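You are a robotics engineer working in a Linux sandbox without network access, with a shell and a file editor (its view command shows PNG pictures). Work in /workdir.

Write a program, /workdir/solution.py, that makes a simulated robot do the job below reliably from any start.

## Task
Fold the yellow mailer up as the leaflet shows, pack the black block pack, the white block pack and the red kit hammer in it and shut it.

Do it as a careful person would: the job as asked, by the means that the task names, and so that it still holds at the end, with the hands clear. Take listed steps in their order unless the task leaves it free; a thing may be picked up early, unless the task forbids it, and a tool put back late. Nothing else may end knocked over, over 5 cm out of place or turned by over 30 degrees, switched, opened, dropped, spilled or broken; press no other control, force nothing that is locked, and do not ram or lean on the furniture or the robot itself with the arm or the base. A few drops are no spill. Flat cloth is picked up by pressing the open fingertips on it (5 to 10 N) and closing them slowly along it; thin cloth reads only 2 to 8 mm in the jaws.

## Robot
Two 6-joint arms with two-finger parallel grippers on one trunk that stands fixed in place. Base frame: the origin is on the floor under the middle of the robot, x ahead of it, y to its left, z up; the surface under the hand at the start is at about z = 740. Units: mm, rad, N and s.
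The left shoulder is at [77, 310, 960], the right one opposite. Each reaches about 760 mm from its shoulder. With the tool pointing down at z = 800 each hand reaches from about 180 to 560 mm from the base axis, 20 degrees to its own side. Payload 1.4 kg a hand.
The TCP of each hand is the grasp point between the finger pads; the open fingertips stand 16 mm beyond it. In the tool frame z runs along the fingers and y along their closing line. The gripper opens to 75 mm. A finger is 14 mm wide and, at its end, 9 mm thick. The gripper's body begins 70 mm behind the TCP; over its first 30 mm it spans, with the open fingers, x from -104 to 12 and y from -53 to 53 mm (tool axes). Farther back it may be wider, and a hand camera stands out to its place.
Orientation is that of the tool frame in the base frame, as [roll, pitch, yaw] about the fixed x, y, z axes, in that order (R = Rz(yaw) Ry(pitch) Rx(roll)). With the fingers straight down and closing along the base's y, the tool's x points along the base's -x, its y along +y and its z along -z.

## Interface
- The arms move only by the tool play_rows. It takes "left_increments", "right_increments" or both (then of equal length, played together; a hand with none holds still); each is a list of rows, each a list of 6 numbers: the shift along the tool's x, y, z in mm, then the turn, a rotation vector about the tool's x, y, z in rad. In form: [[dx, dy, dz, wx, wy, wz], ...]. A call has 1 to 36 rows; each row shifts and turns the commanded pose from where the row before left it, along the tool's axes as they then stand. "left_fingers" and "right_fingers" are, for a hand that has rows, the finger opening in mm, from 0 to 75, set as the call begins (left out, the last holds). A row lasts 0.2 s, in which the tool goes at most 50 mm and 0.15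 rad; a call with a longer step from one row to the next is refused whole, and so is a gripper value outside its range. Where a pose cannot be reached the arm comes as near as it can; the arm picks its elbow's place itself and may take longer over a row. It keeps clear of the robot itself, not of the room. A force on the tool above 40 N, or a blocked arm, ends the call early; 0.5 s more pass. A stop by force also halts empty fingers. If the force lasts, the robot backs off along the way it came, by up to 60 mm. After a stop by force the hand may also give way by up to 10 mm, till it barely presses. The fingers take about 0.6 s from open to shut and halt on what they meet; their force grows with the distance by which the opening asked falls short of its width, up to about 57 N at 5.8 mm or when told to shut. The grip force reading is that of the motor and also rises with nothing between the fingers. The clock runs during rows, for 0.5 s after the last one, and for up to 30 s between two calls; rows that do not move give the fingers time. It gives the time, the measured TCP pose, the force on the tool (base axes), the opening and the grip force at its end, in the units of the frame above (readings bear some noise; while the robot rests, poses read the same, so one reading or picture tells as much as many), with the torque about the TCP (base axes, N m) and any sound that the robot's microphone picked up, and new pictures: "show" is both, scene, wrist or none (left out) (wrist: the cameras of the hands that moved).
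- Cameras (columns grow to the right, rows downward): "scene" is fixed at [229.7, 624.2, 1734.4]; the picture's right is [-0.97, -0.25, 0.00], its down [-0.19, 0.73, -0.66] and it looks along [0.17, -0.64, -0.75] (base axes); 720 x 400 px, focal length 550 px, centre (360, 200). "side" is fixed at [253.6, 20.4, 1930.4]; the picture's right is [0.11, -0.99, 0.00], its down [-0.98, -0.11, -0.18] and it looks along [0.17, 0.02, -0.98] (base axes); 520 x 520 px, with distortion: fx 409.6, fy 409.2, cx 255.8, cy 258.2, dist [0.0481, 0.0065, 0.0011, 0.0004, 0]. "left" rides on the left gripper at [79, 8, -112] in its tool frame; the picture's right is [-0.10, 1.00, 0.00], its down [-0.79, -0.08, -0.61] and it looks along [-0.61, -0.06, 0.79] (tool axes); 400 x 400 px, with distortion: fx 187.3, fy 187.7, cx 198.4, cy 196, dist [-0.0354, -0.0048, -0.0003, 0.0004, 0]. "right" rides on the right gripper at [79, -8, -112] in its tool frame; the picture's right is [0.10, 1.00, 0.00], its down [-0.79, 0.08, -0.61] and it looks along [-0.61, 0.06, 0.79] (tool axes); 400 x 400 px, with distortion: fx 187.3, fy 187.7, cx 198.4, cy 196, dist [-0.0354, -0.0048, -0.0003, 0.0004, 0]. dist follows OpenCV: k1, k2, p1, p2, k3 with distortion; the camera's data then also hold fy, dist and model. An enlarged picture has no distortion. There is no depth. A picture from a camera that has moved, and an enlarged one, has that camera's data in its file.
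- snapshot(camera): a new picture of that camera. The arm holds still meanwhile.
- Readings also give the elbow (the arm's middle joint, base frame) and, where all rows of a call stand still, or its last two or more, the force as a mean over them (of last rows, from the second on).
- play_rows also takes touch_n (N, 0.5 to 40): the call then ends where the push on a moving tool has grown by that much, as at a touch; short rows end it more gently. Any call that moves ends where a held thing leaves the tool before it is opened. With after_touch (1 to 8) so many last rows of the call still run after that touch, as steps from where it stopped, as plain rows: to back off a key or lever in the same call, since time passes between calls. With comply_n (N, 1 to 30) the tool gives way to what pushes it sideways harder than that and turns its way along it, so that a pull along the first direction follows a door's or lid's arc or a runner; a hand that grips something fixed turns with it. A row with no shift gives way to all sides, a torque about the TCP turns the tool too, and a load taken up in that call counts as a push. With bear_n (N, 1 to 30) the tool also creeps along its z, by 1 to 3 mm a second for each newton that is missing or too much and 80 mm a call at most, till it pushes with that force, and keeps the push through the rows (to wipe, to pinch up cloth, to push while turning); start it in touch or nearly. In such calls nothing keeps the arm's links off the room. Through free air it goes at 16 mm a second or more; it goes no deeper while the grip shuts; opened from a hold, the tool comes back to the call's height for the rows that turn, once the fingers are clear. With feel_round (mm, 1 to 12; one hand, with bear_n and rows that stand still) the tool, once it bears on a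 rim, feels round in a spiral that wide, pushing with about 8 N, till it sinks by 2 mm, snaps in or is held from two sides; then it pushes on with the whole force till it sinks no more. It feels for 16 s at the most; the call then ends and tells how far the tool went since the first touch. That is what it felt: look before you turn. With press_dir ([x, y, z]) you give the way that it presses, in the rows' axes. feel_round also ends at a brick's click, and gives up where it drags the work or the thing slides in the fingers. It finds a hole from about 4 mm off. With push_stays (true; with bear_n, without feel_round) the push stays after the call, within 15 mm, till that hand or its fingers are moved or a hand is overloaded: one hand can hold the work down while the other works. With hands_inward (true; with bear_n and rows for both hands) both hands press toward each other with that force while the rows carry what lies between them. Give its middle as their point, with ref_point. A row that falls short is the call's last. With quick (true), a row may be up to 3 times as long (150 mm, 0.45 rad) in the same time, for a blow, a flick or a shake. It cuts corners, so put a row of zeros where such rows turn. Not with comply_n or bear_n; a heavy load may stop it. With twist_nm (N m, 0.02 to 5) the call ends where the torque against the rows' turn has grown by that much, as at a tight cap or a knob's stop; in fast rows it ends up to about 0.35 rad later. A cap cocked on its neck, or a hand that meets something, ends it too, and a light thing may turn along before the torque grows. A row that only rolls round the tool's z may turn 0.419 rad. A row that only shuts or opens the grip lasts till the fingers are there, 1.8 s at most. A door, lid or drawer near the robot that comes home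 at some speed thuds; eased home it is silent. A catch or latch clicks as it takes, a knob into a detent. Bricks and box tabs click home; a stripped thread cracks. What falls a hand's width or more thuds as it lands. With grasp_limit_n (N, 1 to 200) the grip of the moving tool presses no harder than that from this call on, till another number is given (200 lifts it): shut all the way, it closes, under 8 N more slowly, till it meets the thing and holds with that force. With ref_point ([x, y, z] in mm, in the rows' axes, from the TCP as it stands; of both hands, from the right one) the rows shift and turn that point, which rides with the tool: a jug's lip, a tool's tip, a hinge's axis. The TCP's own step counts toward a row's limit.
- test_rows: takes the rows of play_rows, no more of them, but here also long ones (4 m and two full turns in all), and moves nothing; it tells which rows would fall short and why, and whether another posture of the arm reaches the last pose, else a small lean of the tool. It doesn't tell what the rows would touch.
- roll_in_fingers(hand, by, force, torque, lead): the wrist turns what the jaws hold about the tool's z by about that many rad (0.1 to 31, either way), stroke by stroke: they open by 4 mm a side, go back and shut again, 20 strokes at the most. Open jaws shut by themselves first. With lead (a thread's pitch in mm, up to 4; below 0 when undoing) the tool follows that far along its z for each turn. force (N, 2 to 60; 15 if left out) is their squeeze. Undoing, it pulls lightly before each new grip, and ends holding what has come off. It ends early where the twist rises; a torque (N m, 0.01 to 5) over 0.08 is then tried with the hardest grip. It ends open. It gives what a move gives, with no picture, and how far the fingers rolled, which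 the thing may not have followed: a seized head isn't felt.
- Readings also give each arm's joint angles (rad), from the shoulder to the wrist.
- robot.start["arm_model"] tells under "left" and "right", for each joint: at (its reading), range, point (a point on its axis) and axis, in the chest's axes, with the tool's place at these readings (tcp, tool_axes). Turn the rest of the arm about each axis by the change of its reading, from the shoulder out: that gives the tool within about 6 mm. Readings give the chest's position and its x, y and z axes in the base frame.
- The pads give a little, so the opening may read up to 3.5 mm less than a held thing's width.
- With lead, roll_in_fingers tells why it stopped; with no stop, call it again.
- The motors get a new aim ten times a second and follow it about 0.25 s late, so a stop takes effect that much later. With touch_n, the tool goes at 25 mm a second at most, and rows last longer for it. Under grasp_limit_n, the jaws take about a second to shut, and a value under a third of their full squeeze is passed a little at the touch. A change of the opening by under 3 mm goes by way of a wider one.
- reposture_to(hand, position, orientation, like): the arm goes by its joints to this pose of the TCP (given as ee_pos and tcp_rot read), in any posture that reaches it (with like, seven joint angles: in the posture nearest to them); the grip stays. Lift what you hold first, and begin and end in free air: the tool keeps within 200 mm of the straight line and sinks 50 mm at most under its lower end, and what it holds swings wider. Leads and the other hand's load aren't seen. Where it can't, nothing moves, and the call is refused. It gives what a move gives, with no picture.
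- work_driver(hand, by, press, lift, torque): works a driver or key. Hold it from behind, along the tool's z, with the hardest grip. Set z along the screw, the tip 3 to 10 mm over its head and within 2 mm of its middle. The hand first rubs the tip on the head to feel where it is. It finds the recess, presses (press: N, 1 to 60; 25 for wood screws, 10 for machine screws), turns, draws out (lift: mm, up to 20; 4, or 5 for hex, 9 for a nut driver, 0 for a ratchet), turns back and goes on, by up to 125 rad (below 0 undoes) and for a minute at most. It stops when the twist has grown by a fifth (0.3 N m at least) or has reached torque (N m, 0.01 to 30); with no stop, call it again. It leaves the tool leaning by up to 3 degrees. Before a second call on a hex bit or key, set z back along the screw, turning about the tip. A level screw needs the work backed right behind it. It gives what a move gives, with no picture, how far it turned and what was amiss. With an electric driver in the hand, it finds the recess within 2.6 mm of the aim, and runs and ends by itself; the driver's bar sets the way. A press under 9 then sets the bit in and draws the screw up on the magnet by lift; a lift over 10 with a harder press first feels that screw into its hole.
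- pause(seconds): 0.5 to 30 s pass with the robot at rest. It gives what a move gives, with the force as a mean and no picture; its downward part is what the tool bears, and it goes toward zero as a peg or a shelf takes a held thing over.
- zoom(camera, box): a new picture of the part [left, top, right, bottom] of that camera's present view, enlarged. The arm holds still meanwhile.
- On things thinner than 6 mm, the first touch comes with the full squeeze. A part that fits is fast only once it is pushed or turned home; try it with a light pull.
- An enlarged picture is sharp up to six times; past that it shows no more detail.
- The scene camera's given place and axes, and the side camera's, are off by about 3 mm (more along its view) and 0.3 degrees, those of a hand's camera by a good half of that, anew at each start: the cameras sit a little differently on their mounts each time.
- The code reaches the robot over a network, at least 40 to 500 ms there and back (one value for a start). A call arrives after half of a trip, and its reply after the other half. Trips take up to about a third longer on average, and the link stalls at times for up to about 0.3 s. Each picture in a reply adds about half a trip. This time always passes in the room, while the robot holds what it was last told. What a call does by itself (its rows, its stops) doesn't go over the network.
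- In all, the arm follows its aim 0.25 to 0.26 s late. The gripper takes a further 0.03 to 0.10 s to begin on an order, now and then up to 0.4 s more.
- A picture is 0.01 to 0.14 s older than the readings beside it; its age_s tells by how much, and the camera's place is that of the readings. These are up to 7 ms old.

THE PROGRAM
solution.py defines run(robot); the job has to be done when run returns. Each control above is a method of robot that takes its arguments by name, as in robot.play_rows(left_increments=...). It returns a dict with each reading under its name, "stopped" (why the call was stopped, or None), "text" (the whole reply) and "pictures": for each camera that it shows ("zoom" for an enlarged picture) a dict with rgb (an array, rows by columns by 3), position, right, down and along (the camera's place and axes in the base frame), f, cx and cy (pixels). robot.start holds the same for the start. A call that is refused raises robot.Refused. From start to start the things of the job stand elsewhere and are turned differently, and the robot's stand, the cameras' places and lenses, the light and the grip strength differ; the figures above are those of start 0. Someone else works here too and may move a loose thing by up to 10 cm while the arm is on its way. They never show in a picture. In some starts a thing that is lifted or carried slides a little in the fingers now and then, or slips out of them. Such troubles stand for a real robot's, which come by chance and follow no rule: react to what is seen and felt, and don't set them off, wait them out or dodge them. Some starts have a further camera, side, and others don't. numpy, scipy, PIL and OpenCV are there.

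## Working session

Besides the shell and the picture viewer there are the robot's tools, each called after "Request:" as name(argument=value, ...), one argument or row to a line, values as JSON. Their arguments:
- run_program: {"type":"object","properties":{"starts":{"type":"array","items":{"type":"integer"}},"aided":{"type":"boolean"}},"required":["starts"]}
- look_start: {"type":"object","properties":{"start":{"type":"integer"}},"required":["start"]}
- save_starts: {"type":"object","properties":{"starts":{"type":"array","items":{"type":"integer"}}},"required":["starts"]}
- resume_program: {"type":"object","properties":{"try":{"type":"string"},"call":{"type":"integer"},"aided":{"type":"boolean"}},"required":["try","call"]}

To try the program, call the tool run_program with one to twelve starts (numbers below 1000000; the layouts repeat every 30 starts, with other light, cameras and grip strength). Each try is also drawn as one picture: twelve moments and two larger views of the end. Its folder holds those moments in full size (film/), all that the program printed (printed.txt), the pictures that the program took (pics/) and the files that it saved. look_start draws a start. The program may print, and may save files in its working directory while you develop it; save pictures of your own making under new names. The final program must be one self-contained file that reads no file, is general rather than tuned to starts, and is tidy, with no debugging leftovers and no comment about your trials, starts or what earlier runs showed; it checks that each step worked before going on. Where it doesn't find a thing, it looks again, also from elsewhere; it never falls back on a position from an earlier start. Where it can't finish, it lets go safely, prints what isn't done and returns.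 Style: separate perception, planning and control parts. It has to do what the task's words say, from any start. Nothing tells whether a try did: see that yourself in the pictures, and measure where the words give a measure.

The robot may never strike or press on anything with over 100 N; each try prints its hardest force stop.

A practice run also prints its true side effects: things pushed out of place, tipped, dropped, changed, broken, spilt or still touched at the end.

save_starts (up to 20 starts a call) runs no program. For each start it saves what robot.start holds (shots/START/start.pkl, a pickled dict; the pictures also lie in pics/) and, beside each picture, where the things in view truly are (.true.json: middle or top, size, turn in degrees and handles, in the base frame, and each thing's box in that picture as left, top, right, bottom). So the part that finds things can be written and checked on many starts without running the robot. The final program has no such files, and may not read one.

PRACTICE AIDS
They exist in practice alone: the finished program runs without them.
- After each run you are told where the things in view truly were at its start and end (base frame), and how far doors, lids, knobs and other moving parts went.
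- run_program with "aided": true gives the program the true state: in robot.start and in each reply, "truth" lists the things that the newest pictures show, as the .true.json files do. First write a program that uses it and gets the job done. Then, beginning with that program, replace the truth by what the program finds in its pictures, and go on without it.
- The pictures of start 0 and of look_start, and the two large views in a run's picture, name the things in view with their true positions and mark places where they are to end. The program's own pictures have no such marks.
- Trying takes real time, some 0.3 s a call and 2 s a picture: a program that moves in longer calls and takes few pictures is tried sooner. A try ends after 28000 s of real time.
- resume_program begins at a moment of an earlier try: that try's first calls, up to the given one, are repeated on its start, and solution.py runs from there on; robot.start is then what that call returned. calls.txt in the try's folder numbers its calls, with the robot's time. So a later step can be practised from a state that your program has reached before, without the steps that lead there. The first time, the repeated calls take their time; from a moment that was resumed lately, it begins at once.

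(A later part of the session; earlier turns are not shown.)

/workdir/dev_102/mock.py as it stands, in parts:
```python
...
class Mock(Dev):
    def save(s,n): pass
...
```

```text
truly, at the start (base frame, mm): yellow mailer middle [416.0, -262.0, 741.0], turned -62.0 degrees; black block pack middle [361.0, 175.0, 756.0], turned -87.0 degrees; yellow mailer inside top [420.0, -260.0, 743.0], turned -62.0 degrees; white block pack middle [445.0, 187.0, 756.0], turned -83.0 degrees; red kit hammer middle [572.0, 205.0, 756.0], turned 8.0 degrees; yellow mailer left wall top middle [331.0, -100.0, 741.0], turned to 0.0 degrees (shut 90.0, open 0.0); yellow mailer left outer wall middle [349.0, -135.0, 741.0], turned to 0.0 degrees (shut 90.0, open 0.0); yellow mailer left inner wall middle [313.0, -67.0, 741.0], turned to 0.0 degrees (shut 90.0, open 0.0); yellow mailer left front ear middle [264.0, -190.0, 741.0], turned to -0.0 degrees (shut 90.0, open 0.0); yellow mailer left back ear middle [443.0, -96.0, 741.0], turned to 0.0 degrees (shut 90.0, open 0.0); order board middle [485.0, 193.0, 744.0], turned -82.0 degrees; yellow mailer front wall middle [326.0, -310.0, 741.0], turned to 0.0 degrees (shut 90.0, open 0.0); yellow mailer back wall middle [507.0, -215.0, 741.0], turned to -0.0 degrees (shut 90.0, open 0.0); yellow mailer left lid wing middle [539.0, -58.0, 741.0], turned to 0.0 degrees (shut 90.0, open 0.0); black two-by-four brick middle [420.0, 379.0, 746.0], turned -88.0 degrees; black two-by-four brick middle [324.0, 412.0, 746.0], turned -90.0 degrees
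truly, at the end (base frame, mm): yellow mailer middle [403.0, -92.0, 741.0], turned -90.0 degrees; black block pack middle [405.0, -129.0, 751.0], turned 0.0 degrees; yellow mailer inside top [407.0, -92.0, 743.0], turned -90.0 degrees; white block pack middle [406.0, -54.0, 751.0], turned 0.0 degrees; red kit hammer middle [406.0, -92.0, 768.0], turned -90.0 degrees; black two-by-four brick middle [324.0, 412.0, 746.0], turned -90.0 degrees; black two-by-four brick middle [374.0, 414.0, 746.0], turned 88.0 degrees; black two-by-four brick middle [420.0, 379.0, 746.0], turned -88.0 degrees; black two-by-four brick middle [426.0, 445.0, 746.0], turned 86.0 degrees; black two-by-six brick middle [324.0, 488.0, 746.0], turned 92.0 degrees; black two-by-six brick middle [374.0, 491.0, 746.0], turned -91.0 degrees; folded yellow t-shirt middle [420.0, -705.0, 771.0], turned -89.0 degrees; folded yellow t-shirt middle [430.0, -701.0, 750.0], turned -91.0 degrees; order board middle [485.0, 193.0, 744.0], turned -82.0 degrees; yellow mailer right wall top middle [403.0, -197.0, 813.0], turned to 80.4 degrees (shut 90.0, open 0.0); yellow mailer right outer wall middle [403.0, -201.0, 777.0], turned to 89.7 degrees (shut 90.0, open 0.0)
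truly, parts that move: yellow mailer left wall top turns from 90 (shut) to 0 (open) degrees: 0 at the start, 0 to 99.4 on the way, 84.6 at the end; yellow mailer left outer wall turns from 90 (shut) to 0 (open) degrees: 0 at the start, 0 to 90.4 on the way, 89.6 at the end; yellow mailer left inner wall turns from 90 (shut) to 0 (open) degrees: 0 at the start, 0 to 112 on the way, 94.8 at the end; yellow mailer left front ear turns from 90 (shut) to 0 (open) degrees: -0 at the start, -28.4 to 156.7 on the way, 89.6 at the end; yellow mailer left back ear turns from 90 (shut) to 0 (open) degrees: 0 at the start, -44.2 to 144.5 on the way, 89.6 at the end; yellow mailer front wall turns from 90 (shut) to 0 (open) degrees: 0 at the start, 0 to 148.5 on the way, 89.2 at the end; yellow mailer back wall turns from 90 (shut) to 0 (open) degrees: -0 at the start, -0.2 to 151.3 on the way, 91.1 at the end; yellow mailer left lid wing turns from 90 (shut) to 0 (open) degrees: 0 at the start, 0 to 172 on the way, 94.2 at the end
Done at 131 s: finding the mailer.
Done at 214 s: bringing the blank into reach.
Done at 346 s: folding up the front wall.
Done at 434 s: folding up the back wall.
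Done at 559 s: folding the right ears in.
Done at 685 s: folding the left ears in.
Trouble: the left fingers do not hold what they should
Done at 866 s: rolling the left wall into its slots.
Done at 963 s: rolling the right wall into its slots.
Done at 1042 s: packing the black block pack.
Done at 1089 s: packing the white block pack.
Trouble: the left fingers do not hold what they should
Done at 1174 s: packing the red kit hammer.
Done at 1345 s: folding the lid's wings and tuck.
Done at 1460 s: shutting the lid.

start 24: the program ran to its end; ended at 1496 s after 527 calls; force stops 0; side effects: none; picture: runs/102_start24/film.png
truly, at the start (base frame, mm): yellow mailer middle [346.0, -283.0, 741.0], turned -85.0 degrees; black block pack middle [366.0, 118.0, 756.0], turned -108.0 degrees; yellow mailer inside top [350.0, -283.0, 743.0], turned -85.0 degrees; white block pack middle [449.0, 98.0, 756.0], turned -105.0 degrees; red kit hammer middle [574.0, 69.0, 756.0], turned -13.0 degrees; black two-by-six brick middle [274.0, 438.0, 746.0], turned 92.0 degrees; black two-by-six brick middle [324.0, 441.0, 746.0], turned -91.0 degrees; black two-by-four brick middle [274.0, 362.0, 746.0], turned -90.0 degrees; black two-by-four brick middle [324.0, 364.0, 746.0], turned 88.0 degrees; black two-by-four brick middle [376.0, 395.0, 746.0], turned 86.0 degrees; yellow two-by-two brick middle [373.0, 453.0, 746.0], turned 95.0 degrees; yellow mailer left outer wall middle [334.0, -139.0, 741.0], turned to 0.0 degrees (shut 90.0, open 0.0); black two-by-four brick middle [370.0, 329.0, 746.0], turned -88.0 degrees; yellow mailer front wall middle [244.0, -291.0, 741.0], turned to 0.0 degrees (shut 90.0, open 0.0); yellow mailer left front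 ear middle [235.0, -156.0, 741.0], turned to -0.0 degrees (shut 90.0, open 0.0); yellow mailer left wall top middle [331.0, -101.0, 741.0], turned to 0.0 degrees (shut 90.0, open 0.0)
truly, at the end (base frame, mm): yellow mailer middle [403.0, -96.0, 741.0], turned -91.0 degrees; black block pack middle [400.0, -133.0, 751.0], turned -2.0 degrees; yellow mailer inside top [407.0, -96.0, 743.0], turned -91.0 degrees; white block pack middle [400.0, -59.0, 751.0], turned -1.0 degrees; red kit hammer middle [402.0, -100.0, 768.0], turned -91.0 degrees; black two-by-four brick middle [324.0, 364.0, 746.0], turned 88.0 degrees; black two-by-four brick middle [370.0, 329.0, 746.0], turned -88.0 degrees; black two-by-four brick middle [274.0, 362.0, 746.0], turned -90.0 degrees; black two-by-four brick middle [376.0, 395.0, 746.0], turned 86.0 degrees; black two-by-six brick middle [324.0, 441.0, 746.0], turned -91.0 degrees; black two-by-six brick middle [274.0, 438.0, 746.0], turned 92.0 degrees; yellow two-by-two brick middle [373.0, 453.0, 746.0], turned 95.0 degrees; white base plate middle [330.0, 579.0, 742.0], turned -88.0 degrees; folded yellow t-shirt middle [370.0, -755.0, 771.0], turned -89.0 degrees; folded yellow t-shirt middle [380.0, -751.0, 750.0], turned -91.0 degrees; yellow mailer right wall top middle [401.0, -201.0, 813.0], turned to 80.9 degrees (shut 90.0, open 0.0)
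truly, parts that move: yellow mailer left outer wall turns from 90 (shut) to 0 (open) degrees: 0 at the start, 0 to 90.4 on the way, 89.7 at the end; yellow mailer front wall turns from 90 (shut) to 0 (open) degrees: 0 at the start, 0 to 148.3 on the way, 89.2 at the end; yellow mailer left front ear turns from 90 (shut) to 0 (open) degrees: -0 at the start, -27.8 to 159.2 on the way, 89.6 at the end; yellow mailer left wall top turns from 90 (shut) to 0 (open) degrees: 0 at the start, 0 to 99.2 on the way, 81.8 at the end; yellow mailer back wall turns from 90 (shut) to 0 (open) degrees: -0 at the start, -0.4 to 149.7 on the way, 91.1 at the end; yellow mailer left back ear turns from 90 (shut) to 0 (open) degrees: 0 at the start, -43.9 to 142.3 on the way, 89.6 at the end; yellow mailer right wall top turns from 90 (shut) to 0 (open) degrees: 0 at the start, -0.2 to 99.5 on the way, 80.9 at the end; yellow mailer right outer wall turns from 90 (shut) to 0 (open) degrees: 0 at the start, -2.2 to 90.3 on the way, 89.7 at the end
Done at 132 s: finding the mailer.
Done at 306 s: bringing the blank into reach.
Done at 486 s: folding up the front wall.
Done at 589 s: folding up the back wall.
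Done at 723 s: folding the right ears in.
Done at 848 s: folding the left ears in.
Done at 940 s: rolling the left wall into its slots.
Done at 1038 s: rolling the right wall into its slots.
Done at 1117 s: packing the black block pack.
Done at 1163 s: packing the white block pack.
Done at 1212 s: packing the red kit hammer.
Done at 1373 s: folding the lid's wings and tuck.
Done at 1491 s: shutting the lid.

start 25: the program ran to its end; ended at 1394 s after 511 calls; force stops 0; side effects: none; picture: runs/102_start25/film.png
truly, at the start (base frame, mm): yellow mailer middle [421.0, -277.0, 741.0], turned -81.0 degrees; black block pack middle [618.0, 281.0, 756.0], turned -173.0 degrees; yellow mailer inside top [425.0, -276.0, 743.0], turned -81.0 degrees; white block pack middle [636.0, 198.0, 756.0], turned -170.0 degrees; red kit hammer middle [662.0, 73.0, 756.0], turned -78.0 degrees; black two-by-six brick middle [374.0, 438.0, 746.0], turned 92.0 degrees; black two-by-six brick middle [424.0, 441.0, 746.0], turned -91.0 degrees; white base plate middle [430.0, 579.0, 742.0], turned -88.0 degrees; yellow two-by-two brick middle [473.0, 453.0, 746.0], turned 95.0 degrees; black two-by-four brick middle [374.0, 362.0, 746.0], turned -90.0 degrees; yellow mailer left front ear middle [300.0, -160.0, 741.0], turned to -0.0 degrees (shut 90.0, open 0.0); black two-by-four brick middle [424.0, 364.0, 746.0], turned 88.0 degrees; yellow mailer front wall middle [321.0, -293.0, 741.0], turned to 0.0 degrees (shut 90.0, open 0.0); black two-by-four brick middle [476.0, 395.0, 746.0], turned 86.0 degrees; yellow mailer left outer wall middle [398.0, -135.0, 741.0], turned to 0.0 degrees (shut 90.0, open 0.0); yellow mailer left wall top middle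 [392.0, -97.0, 741.0], turned to 0.0 degrees (shut 90.0, open 0.0)
truly, at the end (base frame, mm): yellow mailer middle [403.0, -93.0, 741.0], turned -90.0 degrees; black block pack middle [408.0, -127.0, 751.0], turned 180.0 degrees; yellow mailer inside top [407.0, -93.0, 743.0], turned -90.0 degrees; white block pack middle [408.0, -54.0, 751.0], turned 179.0 degrees; red kit hammer middle [409.0, -94.0, 768.0], turned -90.0 degrees; black two-by-four brick middle [374.0, 362.0, 746.0], turned -90.0 degrees; black two-by-four brick middle [424.0, 364.0, 746.0], turned 88.0 degrees; black two-by-six brick middle [374.0, 438.0, 746.0], turned 92.0 degrees; black two-by-six brick middle [424.0, 441.0, 746.0], turned -91.0 degrees; black two-by-four brick middle [470.0, 329.0, 746.0], turned -88.0 degrees; black two-by-four brick middle [476.0, 395.0, 746.0], turned 86.0 degrees; yellow two-by-two brick middle [473.0, 453.0, 746.0], turned 95.0 degrees; white base plate middle [430.0, 579.0, 742.0], turned -88.0 degrees; yellow mailer right wall top middle [403.0, -198.0, 813.0], turned to 81.0 degrees (shut 90.0, open 0.0); folded yellow t-shirt middle [470.0, -755.0, 771.0], turned -89.0 degrees; yellow mailer right front ear middle [366.0, -198.0, 776.0], turned to 89.6 degrees (shut 90.0, open 0.0)
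truly, parts that move: yellow mailer left front ear turns from 90 (shut) to 0 (open) degrees: -0 at the start, -28.1 to 155.4 on the way, 89.6 at the end; yellow mailer front wall turns from 90 (shut) to 0 (open) degrees: 0 at the start, 0 to 148.4 on the way, 89.2 at the end; yellow mailer left outer wall turns from 90 (shut) to 0 (open) degrees: 0 at the start, 0 to 90.4 on the way, 89.7 at the end; yellow mailer left wall top turns from 90 (shut) to 0 (open) degrees: 0 at the start, 0 to 99.5 on the way, 81.9 at the end; yellow mailer right front ear turns from 90 (shut) to 0 (open) degrees: 0 at the start, -28.1 to 141.2 on the way, 89.6 at the end; yellow mailer right outer wall turns from 90 (shut) to 0 (open) degrees: 0 at the start, -2 to 90.3 on the way, 89.7 at the end; yellow mailer right wall top turns from 90 (shut) to 0 (open) degrees: 0 at the start, 0 to 99.5 on the way, 81 at the end; yellow mailer right inner wall turns from 90 (shut) to 0 (open) degrees: 0 at the start, 0 to 107.6 on the way, 98.4 at the end
Done at 120 s: finding the mailer.
Done at 201 s: bringing the blank into reach.
Done at 336 s: folding up the front wall.
Done at 422 s: folding up the back wall.
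Done at 551 s: folding the right ears in.
Done at 679 s: folding the left ears in.
Done at 795 s: rolling the left wall into its slots.
Done at 893 s: rolling the right wall into its slots.
Done at 970 s: packing the black block pack.
Done at 1022 s: packing the white block pack.
Done at 1105 s: packing the red kit hammer.
Done at 1272 s: folding the lid's wings and tuck.
Done at 1388 s: shutting the lid.

start 26: the program ran to its end; ended at 1276 s after 486 calls; force stops 0; side effects: none; picture: runs/102_start26/film.png
truly, at the start (base frame, mm): yellow mailer middle [403.0, -223.0, 741.0], turned -76.0 degrees; black block pack middle [394.0, 193.0, 756.0], turned -72.0 degrees; yellow mailer inside top [407.0, -222.0, 743.0], turned -76.0 degrees; white block pack middle [472.0, 227.0, 756.0], turned -68.0 degrees; red kit hammer middle [590.0, 277.0, 756.0], turned 23.0 degrees; yellow mailer left front ear middle [274.0, -115.0, 741.0], turned to -0.0 degrees (shut 90.0, open 0.0); black two-by-four brick middle [324.0, 462.0, 746.0], turned -90.0 degrees; black two-by-six brick middle [324.0, 538.0, 746.0], turned 92.0 degrees; yellow mailer front wall middle [305.0, -247.0, 741.0], turned to 0.0 degrees (shut 90.0, open 0.0); yellow mailer left outer wall middle [369.0, -83.0, 741.0], turned to 0.0 degrees (shut 90.0, open 0.0); black two-by-four brick middle [374.0, 464.0, 746.0], turned 88.0 degrees; yellow mailer left wall top middle [360.0, -45.0, 741.0], turned to 0.0 degrees (shut 90.0, open 0.0); black two-by-six brick middle [374.0, 541.0, 746.0], turned -91.0 degrees; yellow mailer left inner wall middle [351.0, -8.0, 741.0], turned to 0.0 degrees (shut 90.0, open 0.0); black two-by-four brick middle [420.0, 429.0, 746.0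], turned -88.0 degrees; black two-by-four brick middle [426.0, 495.0, 746.0], turned 86.0 degrees
truly, at the end (base frame, mm): yellow mailer middle [403.0, -88.0, 741.0], turned -89.0 degrees; black block pack middle [410.0, -119.0, 751.0], turned 1.0 degrees; yellow mailer inside top [407.0, -88.0, 743.0], turned -89.0 degrees; white block pack middle [406.0, -47.0, 751.0], turned 1.0 degrees; red kit hammer middle [405.0, -80.0, 768.0], turned -89.0 degrees; black two-by-four brick middle [324.0, 462.0, 746.0], turned -90.0 degrees; black two-by-four brick middle [374.0, 464.0, 746.0], turned 88.0 degrees; black two-by-four brick middle [420.0, 429.0, 746.0], turned -88.0 degrees; folded yellow t-shirt middle [420.0, -655.0, 771.0], turned -89.0 degrees; black two-by-four brick middle [426.0, 495.0, 746.0], turned 86.0 degrees; black two-by-six brick middle [324.0, 538.0, 746.0], turned 92.0 degrees; folded yellow t-shirt middle [430.0, -651.0, 750.0], turned -91.0 degrees; yellow two-by-two brick middle [423.0, 553.0, 746.0], turned 95.0 degrees; order board middle [509.0, 242.0, 744.0], turned -67.0 degrees; yellow mailer right wall top middle [405.0, -193.0, 813.0], turned to 81.3 degrees (shut 90.0, open 0.0); yellow mailer right front ear middle [368.0, -193.0, 776.0], turned to 89.6 degrees (shut 90.0, open 0.0)
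truly, parts that move: yellow mailer left front ear turns from 90 (shut) to 0 (open) degrees: -0 at the start, -30.4 to 153.1 on the way, 89.6 at the end; yellow mailer front wall turns from 90 (shut) to 0 (open) degrees: 0 at the start, 0 to 148.9 on the way, 89.2 at the end; yellow mailer left outer wall turns from 90 (shut) to 0 (open) degrees: 0 at the start, 0 to 90.4 on the way, 89.7 at the end; yellow mailer left wall top turns from 90 (shut) to 0 (open) degrees: 0 at the start, 0 to 99.6 on the way, 81.2 at the end; yellow mailer left inner wall turns from 90 (shut) to 0 (open) degrees: 0 at the start, 0 to 110.5 on the way, 98.1 at the end; yellow mailer back wall turns from 90 (shut) to 0 (open) degrees: -0 at the start, -0.4 to 151.4 on the way, 91.1 at the end; yellow mailer right front ear turns from 90 (shut) to 0 (open) degrees: -0 at the start, -30.4 to 137.4 on the way, 89.6 at the end; yellow mailer right inner wall turns from 90 (shut) to 0 (open) degrees: 0 at the start, 0 to 104.4 on the way, 98.1 at the end
Done at 117 s: finding the mailer.
Done at 200 s: bringing the blank into reach.
Done at 332 s: folding up the front wall.
Done at 421 s: folding up the back wall.
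Done at 547 s: folding the right ears in.
Done at 671 s: folding the left ears in.
Done at 748 s: rolling the left wall into its slots.
Done at 836 s: rolling the right wall into its slots.
Done at 909 s: packing the black block pack.
Done at 953 s: packing the white block pack.
Done at 998 s: packing the red kit hammer.
Done at 1166 s: folding the lid's wings and tuck.
Done at 1271 s: shutting the lid.

start 27: the program ran to its end; ended at 1511 s after 534 calls; force stops 0; side effects: none; picture: runs/102_start27/film.png
truly, at the start (base frame, mm): yellow mailer middle [374.0, -158.0, 741.0], turned -87.0 degrees; black block pack middle [360.0, 205.0, 756.0], turned -78.0 degrees; yellow mailer inside top [378.0, -157.0, 743.0], turned -87.0 degrees; white block pack middle [441.0, 230.0, 756.0], turned -75.0 degrees; red kit hammer middle [563.0, 267.0, 756.0], turned 17.0 degrees; yellow mailer left front ear middle [266.0, -28.0, 741.0], turned to -0.0 degrees (shut 90.0, open 0.0); yellow mailer front wall middle [272.0, -163.0, 741.0], turned to 0.0 degrees (shut 90.0, open 0.0); yellow mailer left inner wall middle [362.0, 63.0, 741.0], turned to 0.0 degrees (shut 90.0, open 0.0); yellow mailer left outer wall middle [367.0, -14.0, 741.0], turned to 0.0 degrees (shut 90.0, open 0.0); yellow mailer left wall top middle [364.0, 25.0, 741.0], turned to 0.0 degrees (shut 90.0, open 0.0); yellow mailer right front ear middle [281.0, -298.0, 741.0], turned to -0.0 degrees (shut 90.0, open 0.0); yellow mailer left back ear middle [468.0, -17.0, 741.0], turned to 0.0 degrees (shut 90.0, open 0.0); order board middle [479.0, 241.0, 744.0], turned -73.0 degrees; yellow mailer back wall middle [476.0, -152.0, 741.0], turned to -0.0 degrees (shut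 90.0, open 0.0); yellow mailer right outer wall middle [382.0, -301.0, 741.0], turned to 0.0 degrees (shut 90.0, open 0.0); yellow mailer right wall top middle [384.0, -340.0, 741.0], turned to 0.0 degrees (shut 90.0, open 0.0)
truly, at the end (base frame, mm): yellow mailer middle [410.0, -93.0, 741.0], turned -90.0 degrees; black block pack middle [415.0, -128.0, 751.0], turned 1.0 degrees; yellow mailer inside top [414.0, -93.0, 743.0], turned -90.0 degrees; white block pack middle [412.0, -55.0, 751.0], turned 0.0 degrees; red kit hammer middle [414.0, -92.0, 768.0], turned -89.0 degrees; folded yellow t-shirt middle [370.0, -606.0, 771.0], turned -89.0 degrees; folded yellow t-shirt middle [380.0, -603.0, 750.0], turned -92.0 degrees; black two-by-four brick middle [370.0, 479.0, 746.0], turned -88.0 degrees; black two-by-four brick middle [324.0, 514.0, 746.0], turned 88.0 degrees; black two-by-four brick middle [273.0, 512.0, 746.0], turned -90.0 degrees; order board middle [479.0, 241.0, 744.0], turned -73.0 degrees; black two-by-four brick middle [375.0, 545.0, 746.0], turned 86.0 degrees; black two-by-six brick middle [324.0, 591.0, 746.0], turned -91.0 degrees; black two-by-six brick middle [274.0, 588.0, 746.0], turned 92.0 degrees; yellow two-by-two brick middle [373.0, 603.0, 746.0], turned 95.0 degrees; yellow mailer right wall top middle [410.0, -198.0, 813.0], turned to 82.5 degrees (shut 90.0, open 0.0)
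truly, parts that move: yellow mailer left front ear turns from 90 (shut) to 0 (open) degrees: -0 at the start, -27.8 to 153.4 on the way, 89.6 at the end; yellow mailer front wall turns from 90 (shut) to 0 (open) degrees: 0 at the start, 0 to 148.2 on the way, 89.2 at the end; yellow mailer left inner wall turns from 90 (shut) to 0 (open) degrees: 0 at the start, -0.1 to 110.8 on the way, 95.8 at the end; yellow mailer left outer wall turns from 90 (shut) to 0 (open) degrees: 0 at the start, 0 to 90.4 on the way, 89.6 at the end; yellow mailer left wall top turns from 90 (shut) to 0 (open) degrees: 0 at the start, 0 to 99.7 on the way, 83.6 at the end; yellow mailer right front ear turns from 90 (shut) to 0 (open) degrees: -0 at the start, -27.8 to 142.3 on the way, 89.6 at the end; yellow mailer left back ear turns from 90 (shut) to 0 (open) degrees: 0 at the start, -43.1 to 142.8 on the way, 89.6 at the end; yellow mailer back wall turns from 90 (shut) to 0 (open) degrees: -0 at the start, -0.2 to 151.9 on the way, 91.1 at the end
Done at 129 s: finding the mailer.
Done at 244 s: bringing the blank into reach.
Done at 380 s: folding up the front wall.
Done at 474 s: folding up the back wall.
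Done at 657 s: folding the right ears in.
Done at 773 s: folding the left ears in.
Done at 861 s: rolling the left wall into its slots.
Done at 1040 s: rolling the right wall into its slots.
Done at 1118 s: packing the black block pack.
Done at 1167 s: packing the white block pack.
Done at 1214 s: packing the red kit hammer.
Done at 1390 s: folding the lid's wings and tuck.
Done at 1504 s: shutting the lid.

start 28: the program ran to its end; ended at 1353 s after 547 calls; force stops 0; side effects: none; picture: runs/102_start28/film.png
truly, at the start (base frame, mm): yellow mailer middle [385.0, -180.0, 741.0], turned -89.0 degrees; black block pack middle [559.0, 302.0, 756.0], turned 171.0 degrees; yellow mailer inside top [389.0, -180.0, 743.0], turned -89.0 degrees; white block pack middle [554.0, 217.0, 756.0], turned 175.0 degrees; red kit hammer middle [545.0, 89.0, 756.0], turned -94.0 degrees; black two-by-six brick middle [324.0, 438.0, 746.0], turned 92.0 degrees; black two-by-six brick middle [374.0, 441.0, 746.0], turned -91.0 degrees; black two-by-four brick middle [323.0, 362.0, 746.0], turned -90.0 degrees; black two-by-four brick middle [374.0, 364.0, 746.0], turned 88.0 degrees; yellow mailer front wall middle [283.0, -182.0, 741.0], turned to 0.0 degrees (shut 90.0, open 0.0); yellow two-by-two brick middle [423.0, 453.0, 746.0], turned 95.0 degrees; yellow mailer left front ear middle [281.0, -47.0, 741.0], turned to -0.0 degrees (shut 90.0, open 0.0); white base plate middle [379.0, 580.0, 742.0], turned -88.0 degrees; black two-by-four brick middle [425.0, 395.0, 746.0], turned 86.0 degrees; yellow mailer left outer wall middle [381.0, -36.0, 741.0], turned to 0.0 degrees (shut 90.0, open 0.0); black two-by-four brick middle [420.0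, 329.0, 746.0], turned -88.0 degrees
truly, at the end (base frame, mm): yellow mailer middle [395.0, -94.0, 741.0], turned -90.0 degrees; black block pack middle [399.0, -126.0, 751.0], turned 179.0 degrees; yellow mailer inside top [399.0, -94.0, 743.0], turned -90.0 degrees; white block pack middle [399.0, -53.0, 751.0], turned 180.0 degrees; red kit hammer middle [401.0, -93.0, 768.0], turned -90.0 degrees; black two-by-four brick middle [323.0, 362.0, 746.0], turned -90.0 degrees; black two-by-four brick middle [374.0, 364.0, 746.0], turned 88.0 degrees; black two-by-six brick middle [324.0, 438.0, 746.0], turned 92.0 degrees; black two-by-six brick middle [374.0, 441.0, 746.0], turned -91.0 degrees; black two-by-four brick middle [420.0, 329.0, 746.0], turned -88.0 degrees; black two-by-four brick middle [425.0, 395.0, 746.0], turned 86.0 degrees; yellow two-by-two brick middle [423.0, 453.0, 746.0], turned 95.0 degrees; white base plate middle [379.0, 580.0, 742.0], turned -88.0 degrees; folded yellow t-shirt middle [420.0, -755.0, 771.0], turned -89.0 degrees; yellow mailer right wall top middle [395.0, -199.0, 813.0], turned to 88.5 degrees (shut 90.0, open 0.0); folded yellow t-shirt middle [430.0, -750.0, 750.0], turned -91.0 degrees
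truly, parts that move: yellow mailer front wall turns from 90 (shut) to 0 (open) degrees: 0 at the start, 0 to 148 on the way, 89.2 at the end; yellow mailer left front ear turns from 90 (shut) to 0 (open) degrees: -0 at the start, -27.8 to 155.9 on the way, 89.6 at the end; yellow mailer left outer wall turns from 90 (shut) to 0 (open) degrees: 0 at the start, 0 to 90.4 on the way, 89.7 at the end; yellow mailer right outer wall turns from 90 (shut) to 0 (open) degrees: 0 at the start, -3.3 to 90.3 on the way, 89.6 at the end; yellow mailer right front ear turns from 90 (shut) to 0 (open) degrees: 0 at the start, -27.8 to 138 on the way, 89.6 at the end; yellow mailer right inner wall turns from 90 (shut) to 0 (open) degrees: 0 at the start, 0 to 110.7 on the way, 90.9 at the end; yellow mailer right wall top turns from 90 (shut) to 0 (open) degrees: 0 at the start, 0 to 99.3 on the way, 88.5 at the end; yellow mailer left inner wall turns from 90 (shut) to 0 (open) degrees: 0 at the start, 0 to 108.9 on the way, 97.9 at the end
Done at 107 s: finding the mailer.
Done at 238 s: bringing the blank into reach.
Done at 401 s: folding up the front wall.
Done at 483 s: folding up the back wall.
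Done at 604 s: folding the right ears in.
Done at 722 s: folding the left ears in.
Done at 796 s: rolling the left wall into its slots.
Done at 923 s: rolling the right wall into its slots.
Done at 994 s: packing the black block pack.
Done at 1037 s: packing the white block pack.
Done at 1078 s: packing the red kit hammer.
Done at 1242 s: folding the lid's wings and tuck.
Done at 1347 s: shutting the lid.

start 29: the program ran to its end; ended at 1045 s after 389 calls; force stops 0; side effects: none; picture: runs/102_start29/film.png
truly, at the start (base frame, mm): yellow mailer middle [301.0, -283.0, 741.0], turned -70.0 degrees; black block pack middle [314.0, 99.0, 756.0], turned -94.0 degrees; yellow mailer inside top [305.0, -281.0, 743.0], turned -70.0 degrees; white block pack middle [399.0, 100.0, 756.0], turned -91.0 degrees; red kit hammer middle [527.0, 103.0, 756.0], turned 1.0 degrees; black two-by-four brick middle [274.0, 414.0, 746.0], turned 88.0 degrees; black two-by-four brick middle [320.0, 379.0, 746.0], turned -88.0 degrees; black two-by-four brick middle [326.0, 445.0, 746.0], turned 86.0 degrees; black two-by-four brick middle [224.0, 412.0, 746.0], turned -90.0 degrees; black two-by-six brick middle [274.0, 491.0, 746.0], turned -91.0 degrees; yellow two-by-two brick middle [323.0, 503.0, 746.0], turned 95.0 degrees; black two-by-six brick middle [224.0, 488.0, 746.0], turned 92.0 degrees; yellow mailer back wall middle [397.0, -247.0, 741.0], turned to -0.0 degrees (shut 90.0, open 0.0); yellow mailer front wall middle [206.0, -318.0, 741.0], turned to 0.0 degrees (shut 90.0, open 0.0); yellow mailer left outer wall middle [251.0, -148.0, 741.0], turned to 0.0 degrees (shut 90.0, open 0.0); yellow mailer left back ear middle [349.0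, -121.0, 741.0], turned to 0.0 degrees (shut 90.0, open 0.0)
truly, at the end (base frame, mm): yellow mailer middle [399.0, -294.0, 741.0], turned -62.0 degrees; black block pack middle [314.0, 99.0, 756.0], turned -94.0 degrees; yellow mailer inside top [403.0, -292.0, 743.0], turned -62.0 degrees; white block pack middle [399.0, 100.0, 756.0], turned -91.0 degrees; red kit hammer middle [527.0, 103.0, 756.0], turned 1.0 degrees; black two-by-four brick middle [320.0, 379.0, 746.0], turned -88.0 degrees; yellow mailer right front ear middle [375.0, -460.0, 742.0], turned to 0.3 degrees (shut 90.0, open 0.0); black two-by-four brick middle [274.0, 414.0, 746.0], turned 88.0 degrees; black two-by-four brick middle [326.0, 445.0, 746.0], turned 86.0 degrees; black two-by-four brick middle [224.0, 412.0, 746.0], turned -90.0 degrees; black two-by-six brick middle [274.0, 491.0, 746.0], turned -91.0 degrees; yellow two-by-two brick middle [323.0, 503.0, 746.0], turned 95.0 degrees; yellow mailer right outer wall middle [468.0, -421.0, 742.0], turned to 0.0 degrees (shut 90.0, open 0.0); yellow mailer front wall middle [310.0, -342.0, 742.0], turned to 0.4 degrees (shut 90.0, open 0.0); yellow mailer right wall top middle [486.0, -455.0, 742.0], turned to 0.1 degrees (shut 90.0, open 0.0); folded yellow t-shirt middle [320.0, -705.0, 771.0], turned -89.0 degrees
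truly, parts that move: yellow mailer back wall turns from 90 (shut) to 0 (open) degrees: -0 at the start, -0.1 to 88.1 on the way, 32.9 at the end; yellow mailer front wall turns from 90 (shut) to 0 (open) degrees: 0 at the start, 0 to 0.7 on the way, 0.4 at the end; yellow mailer left outer wall turns from 90 (shut) to 0 (open) degrees: 0 at the start, -0.1 to 0.2 on the way, 0.1 at the end; yellow mailer left back ear turns from 90 (shut) to 0 (open) degrees: 0 at the start, 0 to 77.3 on the way, 42.9 at the end; yellow mailer lid turns from 90 (shut) to 0 (open) degrees: 0 at the start, -0.9 to 0.2 on the way, -0.9 at the end; yellow mailer right wall top turns from 90 (shut) to 0 (open) degrees: 0 at the start, 0 to 0.1 on the way, 0.1 at the end; yellow mailer right outer wall turns from 90 (shut) to 0 (open) degrees: 0 at the start, 0 to 0.2 on the way, 0 at the end; yellow mailer right inner wall turns from 90 (shut) to 0 (open) degrees: 0 at the start, 0 to 0 on the way, -0 at the end
Done at 134 s: finding the mailer.
Trouble: the left fingers do not hold what they should
Trouble: the left fingers do not hold what they should
Trouble: the left fingers do not hold what they should
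Trouble: the left fingers do not hold what they should
Trouble: the left fingers do not hold what they should
Trouble: the left fingers do not hold what they should
Stopped: all tries fell short. Not done: bringing the blank into reach, folding up the front wall, folding up the back wall, folding the right ears in, folding the left ears in, rolling the left wall into its slots, rolling the right wall into its slots, packing the black block pack, packing the white block pack, packing the red kit hammer, folding the lid's wings and tuck, shutting the lid.
```

Request:
save_starts(
  starts=[22,29,24,25],
)

```text
shots/22: start.pkl, pics/000_scene.true.json, pics/000_right.true.json, pics/000_left.true.json, pics/000_side.true.json
shots/29: start.pkl, pics/000_scene.true.json, pics/000_right.true.json, pics/000_left.true.json, pics/000_side.true.json
shots/24: start.pkl, pics/000_scene.true.json, pics/000_right.true.json, pics/000_left.true.json, pics/000_side.true.json
shots/25: start.pkl, pics/000_scene.true.json, pics/000_right.true.json, pics/000_left.true.json, pics/000_side.true.json
```

```bash
cd /workdir/runs; ls 102_start22/film; python3 - <<'E'
from PIL import Image
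import glob
ims=[]
for s,idx in ((22,(0,-1)),(29,(0,-1))):
    fs=sorted(glob.glob(f'/workdir/runs/102_start{s}/film/*.png'))
    for i in idx: ims.append(Image.open(fs[i]).convert('RGB'))
print(ims[0].size)
w=560;h=int(ims[0].size[1]*w/ims[0].size[0])
o=Image.new('RGB',(2*w,2*h))
for i,m in enumerate(ims): o.paste(m.resize((w,h)),((i%2)*w,(i//2)*h))
o.save('/tmp/f.png')
E
head -c 600 102_start29/calls.txt
```

```text
00_0s.png
01_39s.png
02_92s.png
03_137s.png
04_209s.png
05_329s.png
06_464s.png
07_734s.png
08_874s.png
09_1029s.png
10_1269s.png
11_1479s.png
(640, 400)
1 1.6 s play_rows
2 2.0 s snapshot
3 4.7 s play_rows
4 5.0 s snapshot
5 7.1 s play_rows
6 9.6 s play_rows
7 9.9 s snapshot
8 12.0 s play_rows
9 12.3 s snapshot
10 15.4 s play_rows
11 20.4 s play_rows
12 20.8 s snapshot
13 24.6 s play_rows
14 25.0 s snapshot
15 27.6 s play_rows
16 27.9 s snapshot
17 31.3 s play_rows
18 31.6 s snapshot
19 38.2 s play_rows
20 38.5 s snapshot
21 40.9 s play_rows
22 41.2 s snapshot
23 43.9 s play_rows
24 44.3 s snapshot
25 48.1 s play_rows
26 48.5 s snapshot
27 51.8 s play_rows
28 52.1 s snapshot
29 55.5 s play_rows
30 55.9 s snapshot
31 60.7 s play_rows
32 61.0 s 
```

View /tmp/f.png

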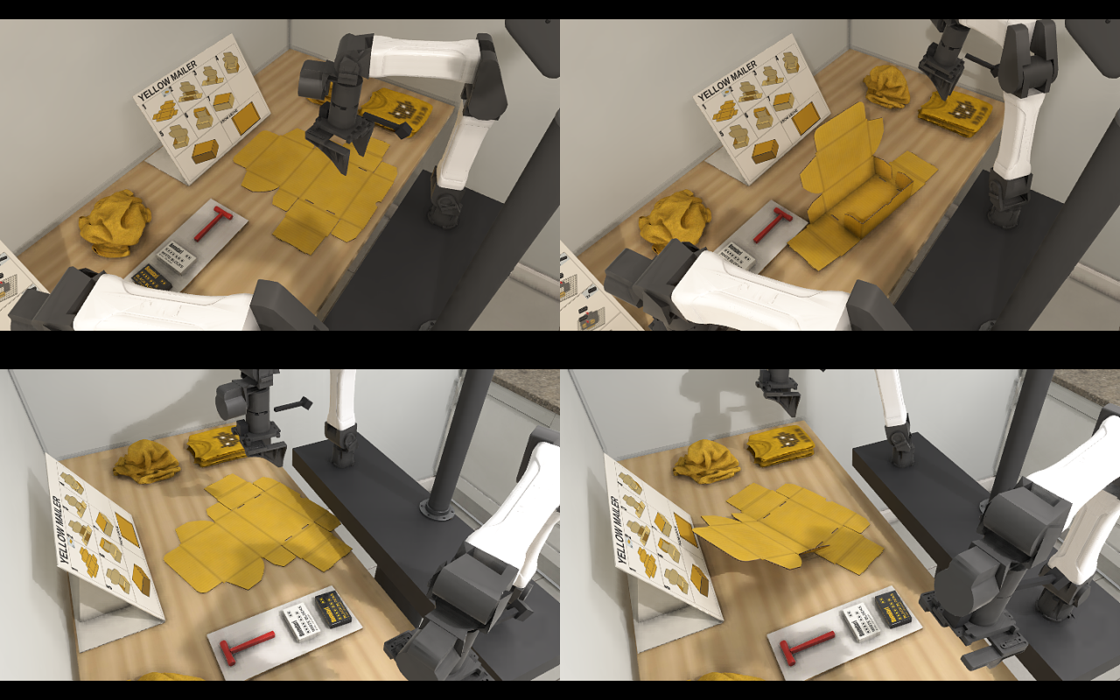

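```bash
cd /workdir/dev; export OMP_NUM_THREADS=1; (LAST=6 timeout 300 python3 mock.py 22 q > /tmp/m22.txt 2>&1 &) ; LAST=3 timeout 100 python3 mock.py 29 q > /tmp/m29.txt 2>&1; grep -v '^    ' /tmp/m29.txt | head -24 | cut -c1-150; sleep 5; grep -v '^    ' /tmp/m22.txt | tail -16 | cut -c1-150; sed -n '/^class Clutter/,$p' p3_things.py | grep -v '^\s*$'; sed -n '/    def sliding/,/^$/p' p4_room.py
```

```text
#### start 29
== 0 finding the mailer call 0 t0 cpu0
start (301,-283,20.0) 165.0 685.0
== 1 bringing the blank into reach call 2 t3 cpu0
  place (385,-263,35.0) slide -18 -14 the robot@close | -14 the robot@down 14.9s
  place (340,-250,16.0) slide 5 -2 table@swing | -2 table@swing 1.9s
  place (405,-279,27.0) slide 50 -1 clutter@swing | 0 reach@swing 13.0s
== 2 folding up the front wall call 34 t71 cpu33
  plan r [26. 16.] 1 reach@over | 3 reach@close 1.1s
   REACH r 49 2
== 3 folding up the back wall call 67 t166 cpu38
  plan l [28.] -1 clutter@swing | 4 clutter@swing 0.3s
== end call 88 t233 cpu39
#### start q
Traceback (most recent call last):
  File "/workdir/dev/mock.py", line 59, in <module>
ValueError: invalid literal for int() with base 10: 'q'
== 0 finding the mailer call 0 t0 cpu0
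   REACH r 1 2
   REACH r 2 2
start (369,-348,1.0) 210.0 735.0
== 1 bringing the blank into reach call 2 t4 cpu0
  place (386,-318,26.0) slide -17 -15 reach@swing | -14 the robot@over 10.2s
  place (304,-286,10.0) slide 4 -2 table@swing | -2 table@swing 3.9s
  place (414,-254,28.0) slide 45 3 table@swing | 3 back@swing 8.4s
== 2 folding up the front wall call 34 t73 cpu26
== 3 folding up the back wall call 67 t168 cpu31
  plan l [22] 3 table@swing | 3 table@swing 0.1s
== 4 folding the right ears in call 88 t238 cpu32
  place (360,-191,-14.0) slide 4  3.1s
   REACH l 96 0
  place (400,-247,-10.0) slide 13  2.9s
== 5 folding the left ears in call 112 t319 cpu41
class Clutter:
    """What else stands on the table: all that has not the table's colour.
    Cloth is taken to be high and wide things to be higher; the leaflet leans back."""
    CORNER, CELL = np.array([150, -850]), 5
    def __init__(self, views, place):
        grid = level_grid(self.CORNER, (900, 550), TABLE, self.CELL)
        local = apply(inverse(place), grid) * (1, 1, 0)
        off_card = np.min([panel.distance(apply(inverse(panel.flat), local)) for panel in PANELS.values()], 0)
        bare, cloth, shown = np.zeros((3, *off_card.shape))
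        for view in views:
            rgb, seen = from_above(view, grid)
            tint = np.log(rgb[..., :2] / rgb[..., 2:])
            around = seen & (grid[..., 0] > place[0, 3] - 100) & (off_card > 15) & (off_card < 45)
            if around.sum() > 150:
                alike = np.linalg.norm(tint - np.median(tint[around], 0), axis=2) < 0.22
                lit = rgb[..., 1] > 0.55 * np.median(rgb[around][:, 1])
                bare += seen * opened(alike & lit | (off_card < 9) | ~seen, 7)
                cloth += seen * (sample(view.card, view.pixels(grid)) - 0.5)
                shown += seen
        taken = (bare <= 0.25 * shown) & (off_card > 9)
        ahead = (off_card > 9) & (abs(grid[..., 1] - place[1, 3]) < 350)
        self.edge = grid[(ahead & ~taken).sum(1) > 0.6 * ahead.sum(1), 0, 0].min(initial=300)
        taken = opened(taken & (grid[..., 0] > self.edge + 15), 3) > 0
        behind = taken & (grid[..., 0] > place[0, 3] + 250) & (abs(grid[..., 1] - place[1, 3] + 70) < 150)
        self.back = grid[behind.sum(1) * self.CELL > 150, 0, 0].min(initial=900)
        beside = (grid[..., 1] > place[1, 3] + 400) & (shown > 0)
        self.layers = [(height, self.CELL * (distance_to(cells) - distance_to(~cells)))
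                       for height, cells in ((27, taken), (65, opened(taken & (cloth > 0), 7) > 0), (220, opened(taken & beside, 33) > 0))]
    def gap(self, balls):
        """The least room (mm) between these spheres and the clutter."""
        balls = balls.reshape(-1, 4)
        cells = np.clip((balls[:, :2] - self.CORNER) / self.CELL, 0, np.array(self.layers[0][1].shape) - 1)
        gaps = [0.9 * (self.back + 0.4 * (balls[:, 2] - TABLE) - balls[:, 0])]
        for height, distances in self.layers:
            beside, above = sample(distances, cells[None, :, ::-1])[0], balls[:, 2] - TABLE - height
            gaps.append(np.where((beside > 0) & (above > 0), np.hypot(beside, above), np.maximum(beside, above + 2 * np.minimum(above, 0))))
        return (np.min(gaps, 0) - balls[:, 3]).min()
    def sliding(self, target, grip, tilt):
        """The room left to the card, and to the hand that holds it at `grip`, on the way to another place."""
        places = np.array([blend(self.place, target, share) @ tilt for share in np.linspace(0.2, 1, 5)])
        card = edge_points(panel_poses(np.eye(4), self.angles))[::3]
        rooms = [self.clutter.gap(moved_balls(places, np.c_[card, np.zeros(len(card))]))]
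        if grip is not None:
            rooms += [self.reach(places @ grip).min(), body_gap(moved_balls(places @ grip, hand_balls(0)))]
        return min(rooms)
```

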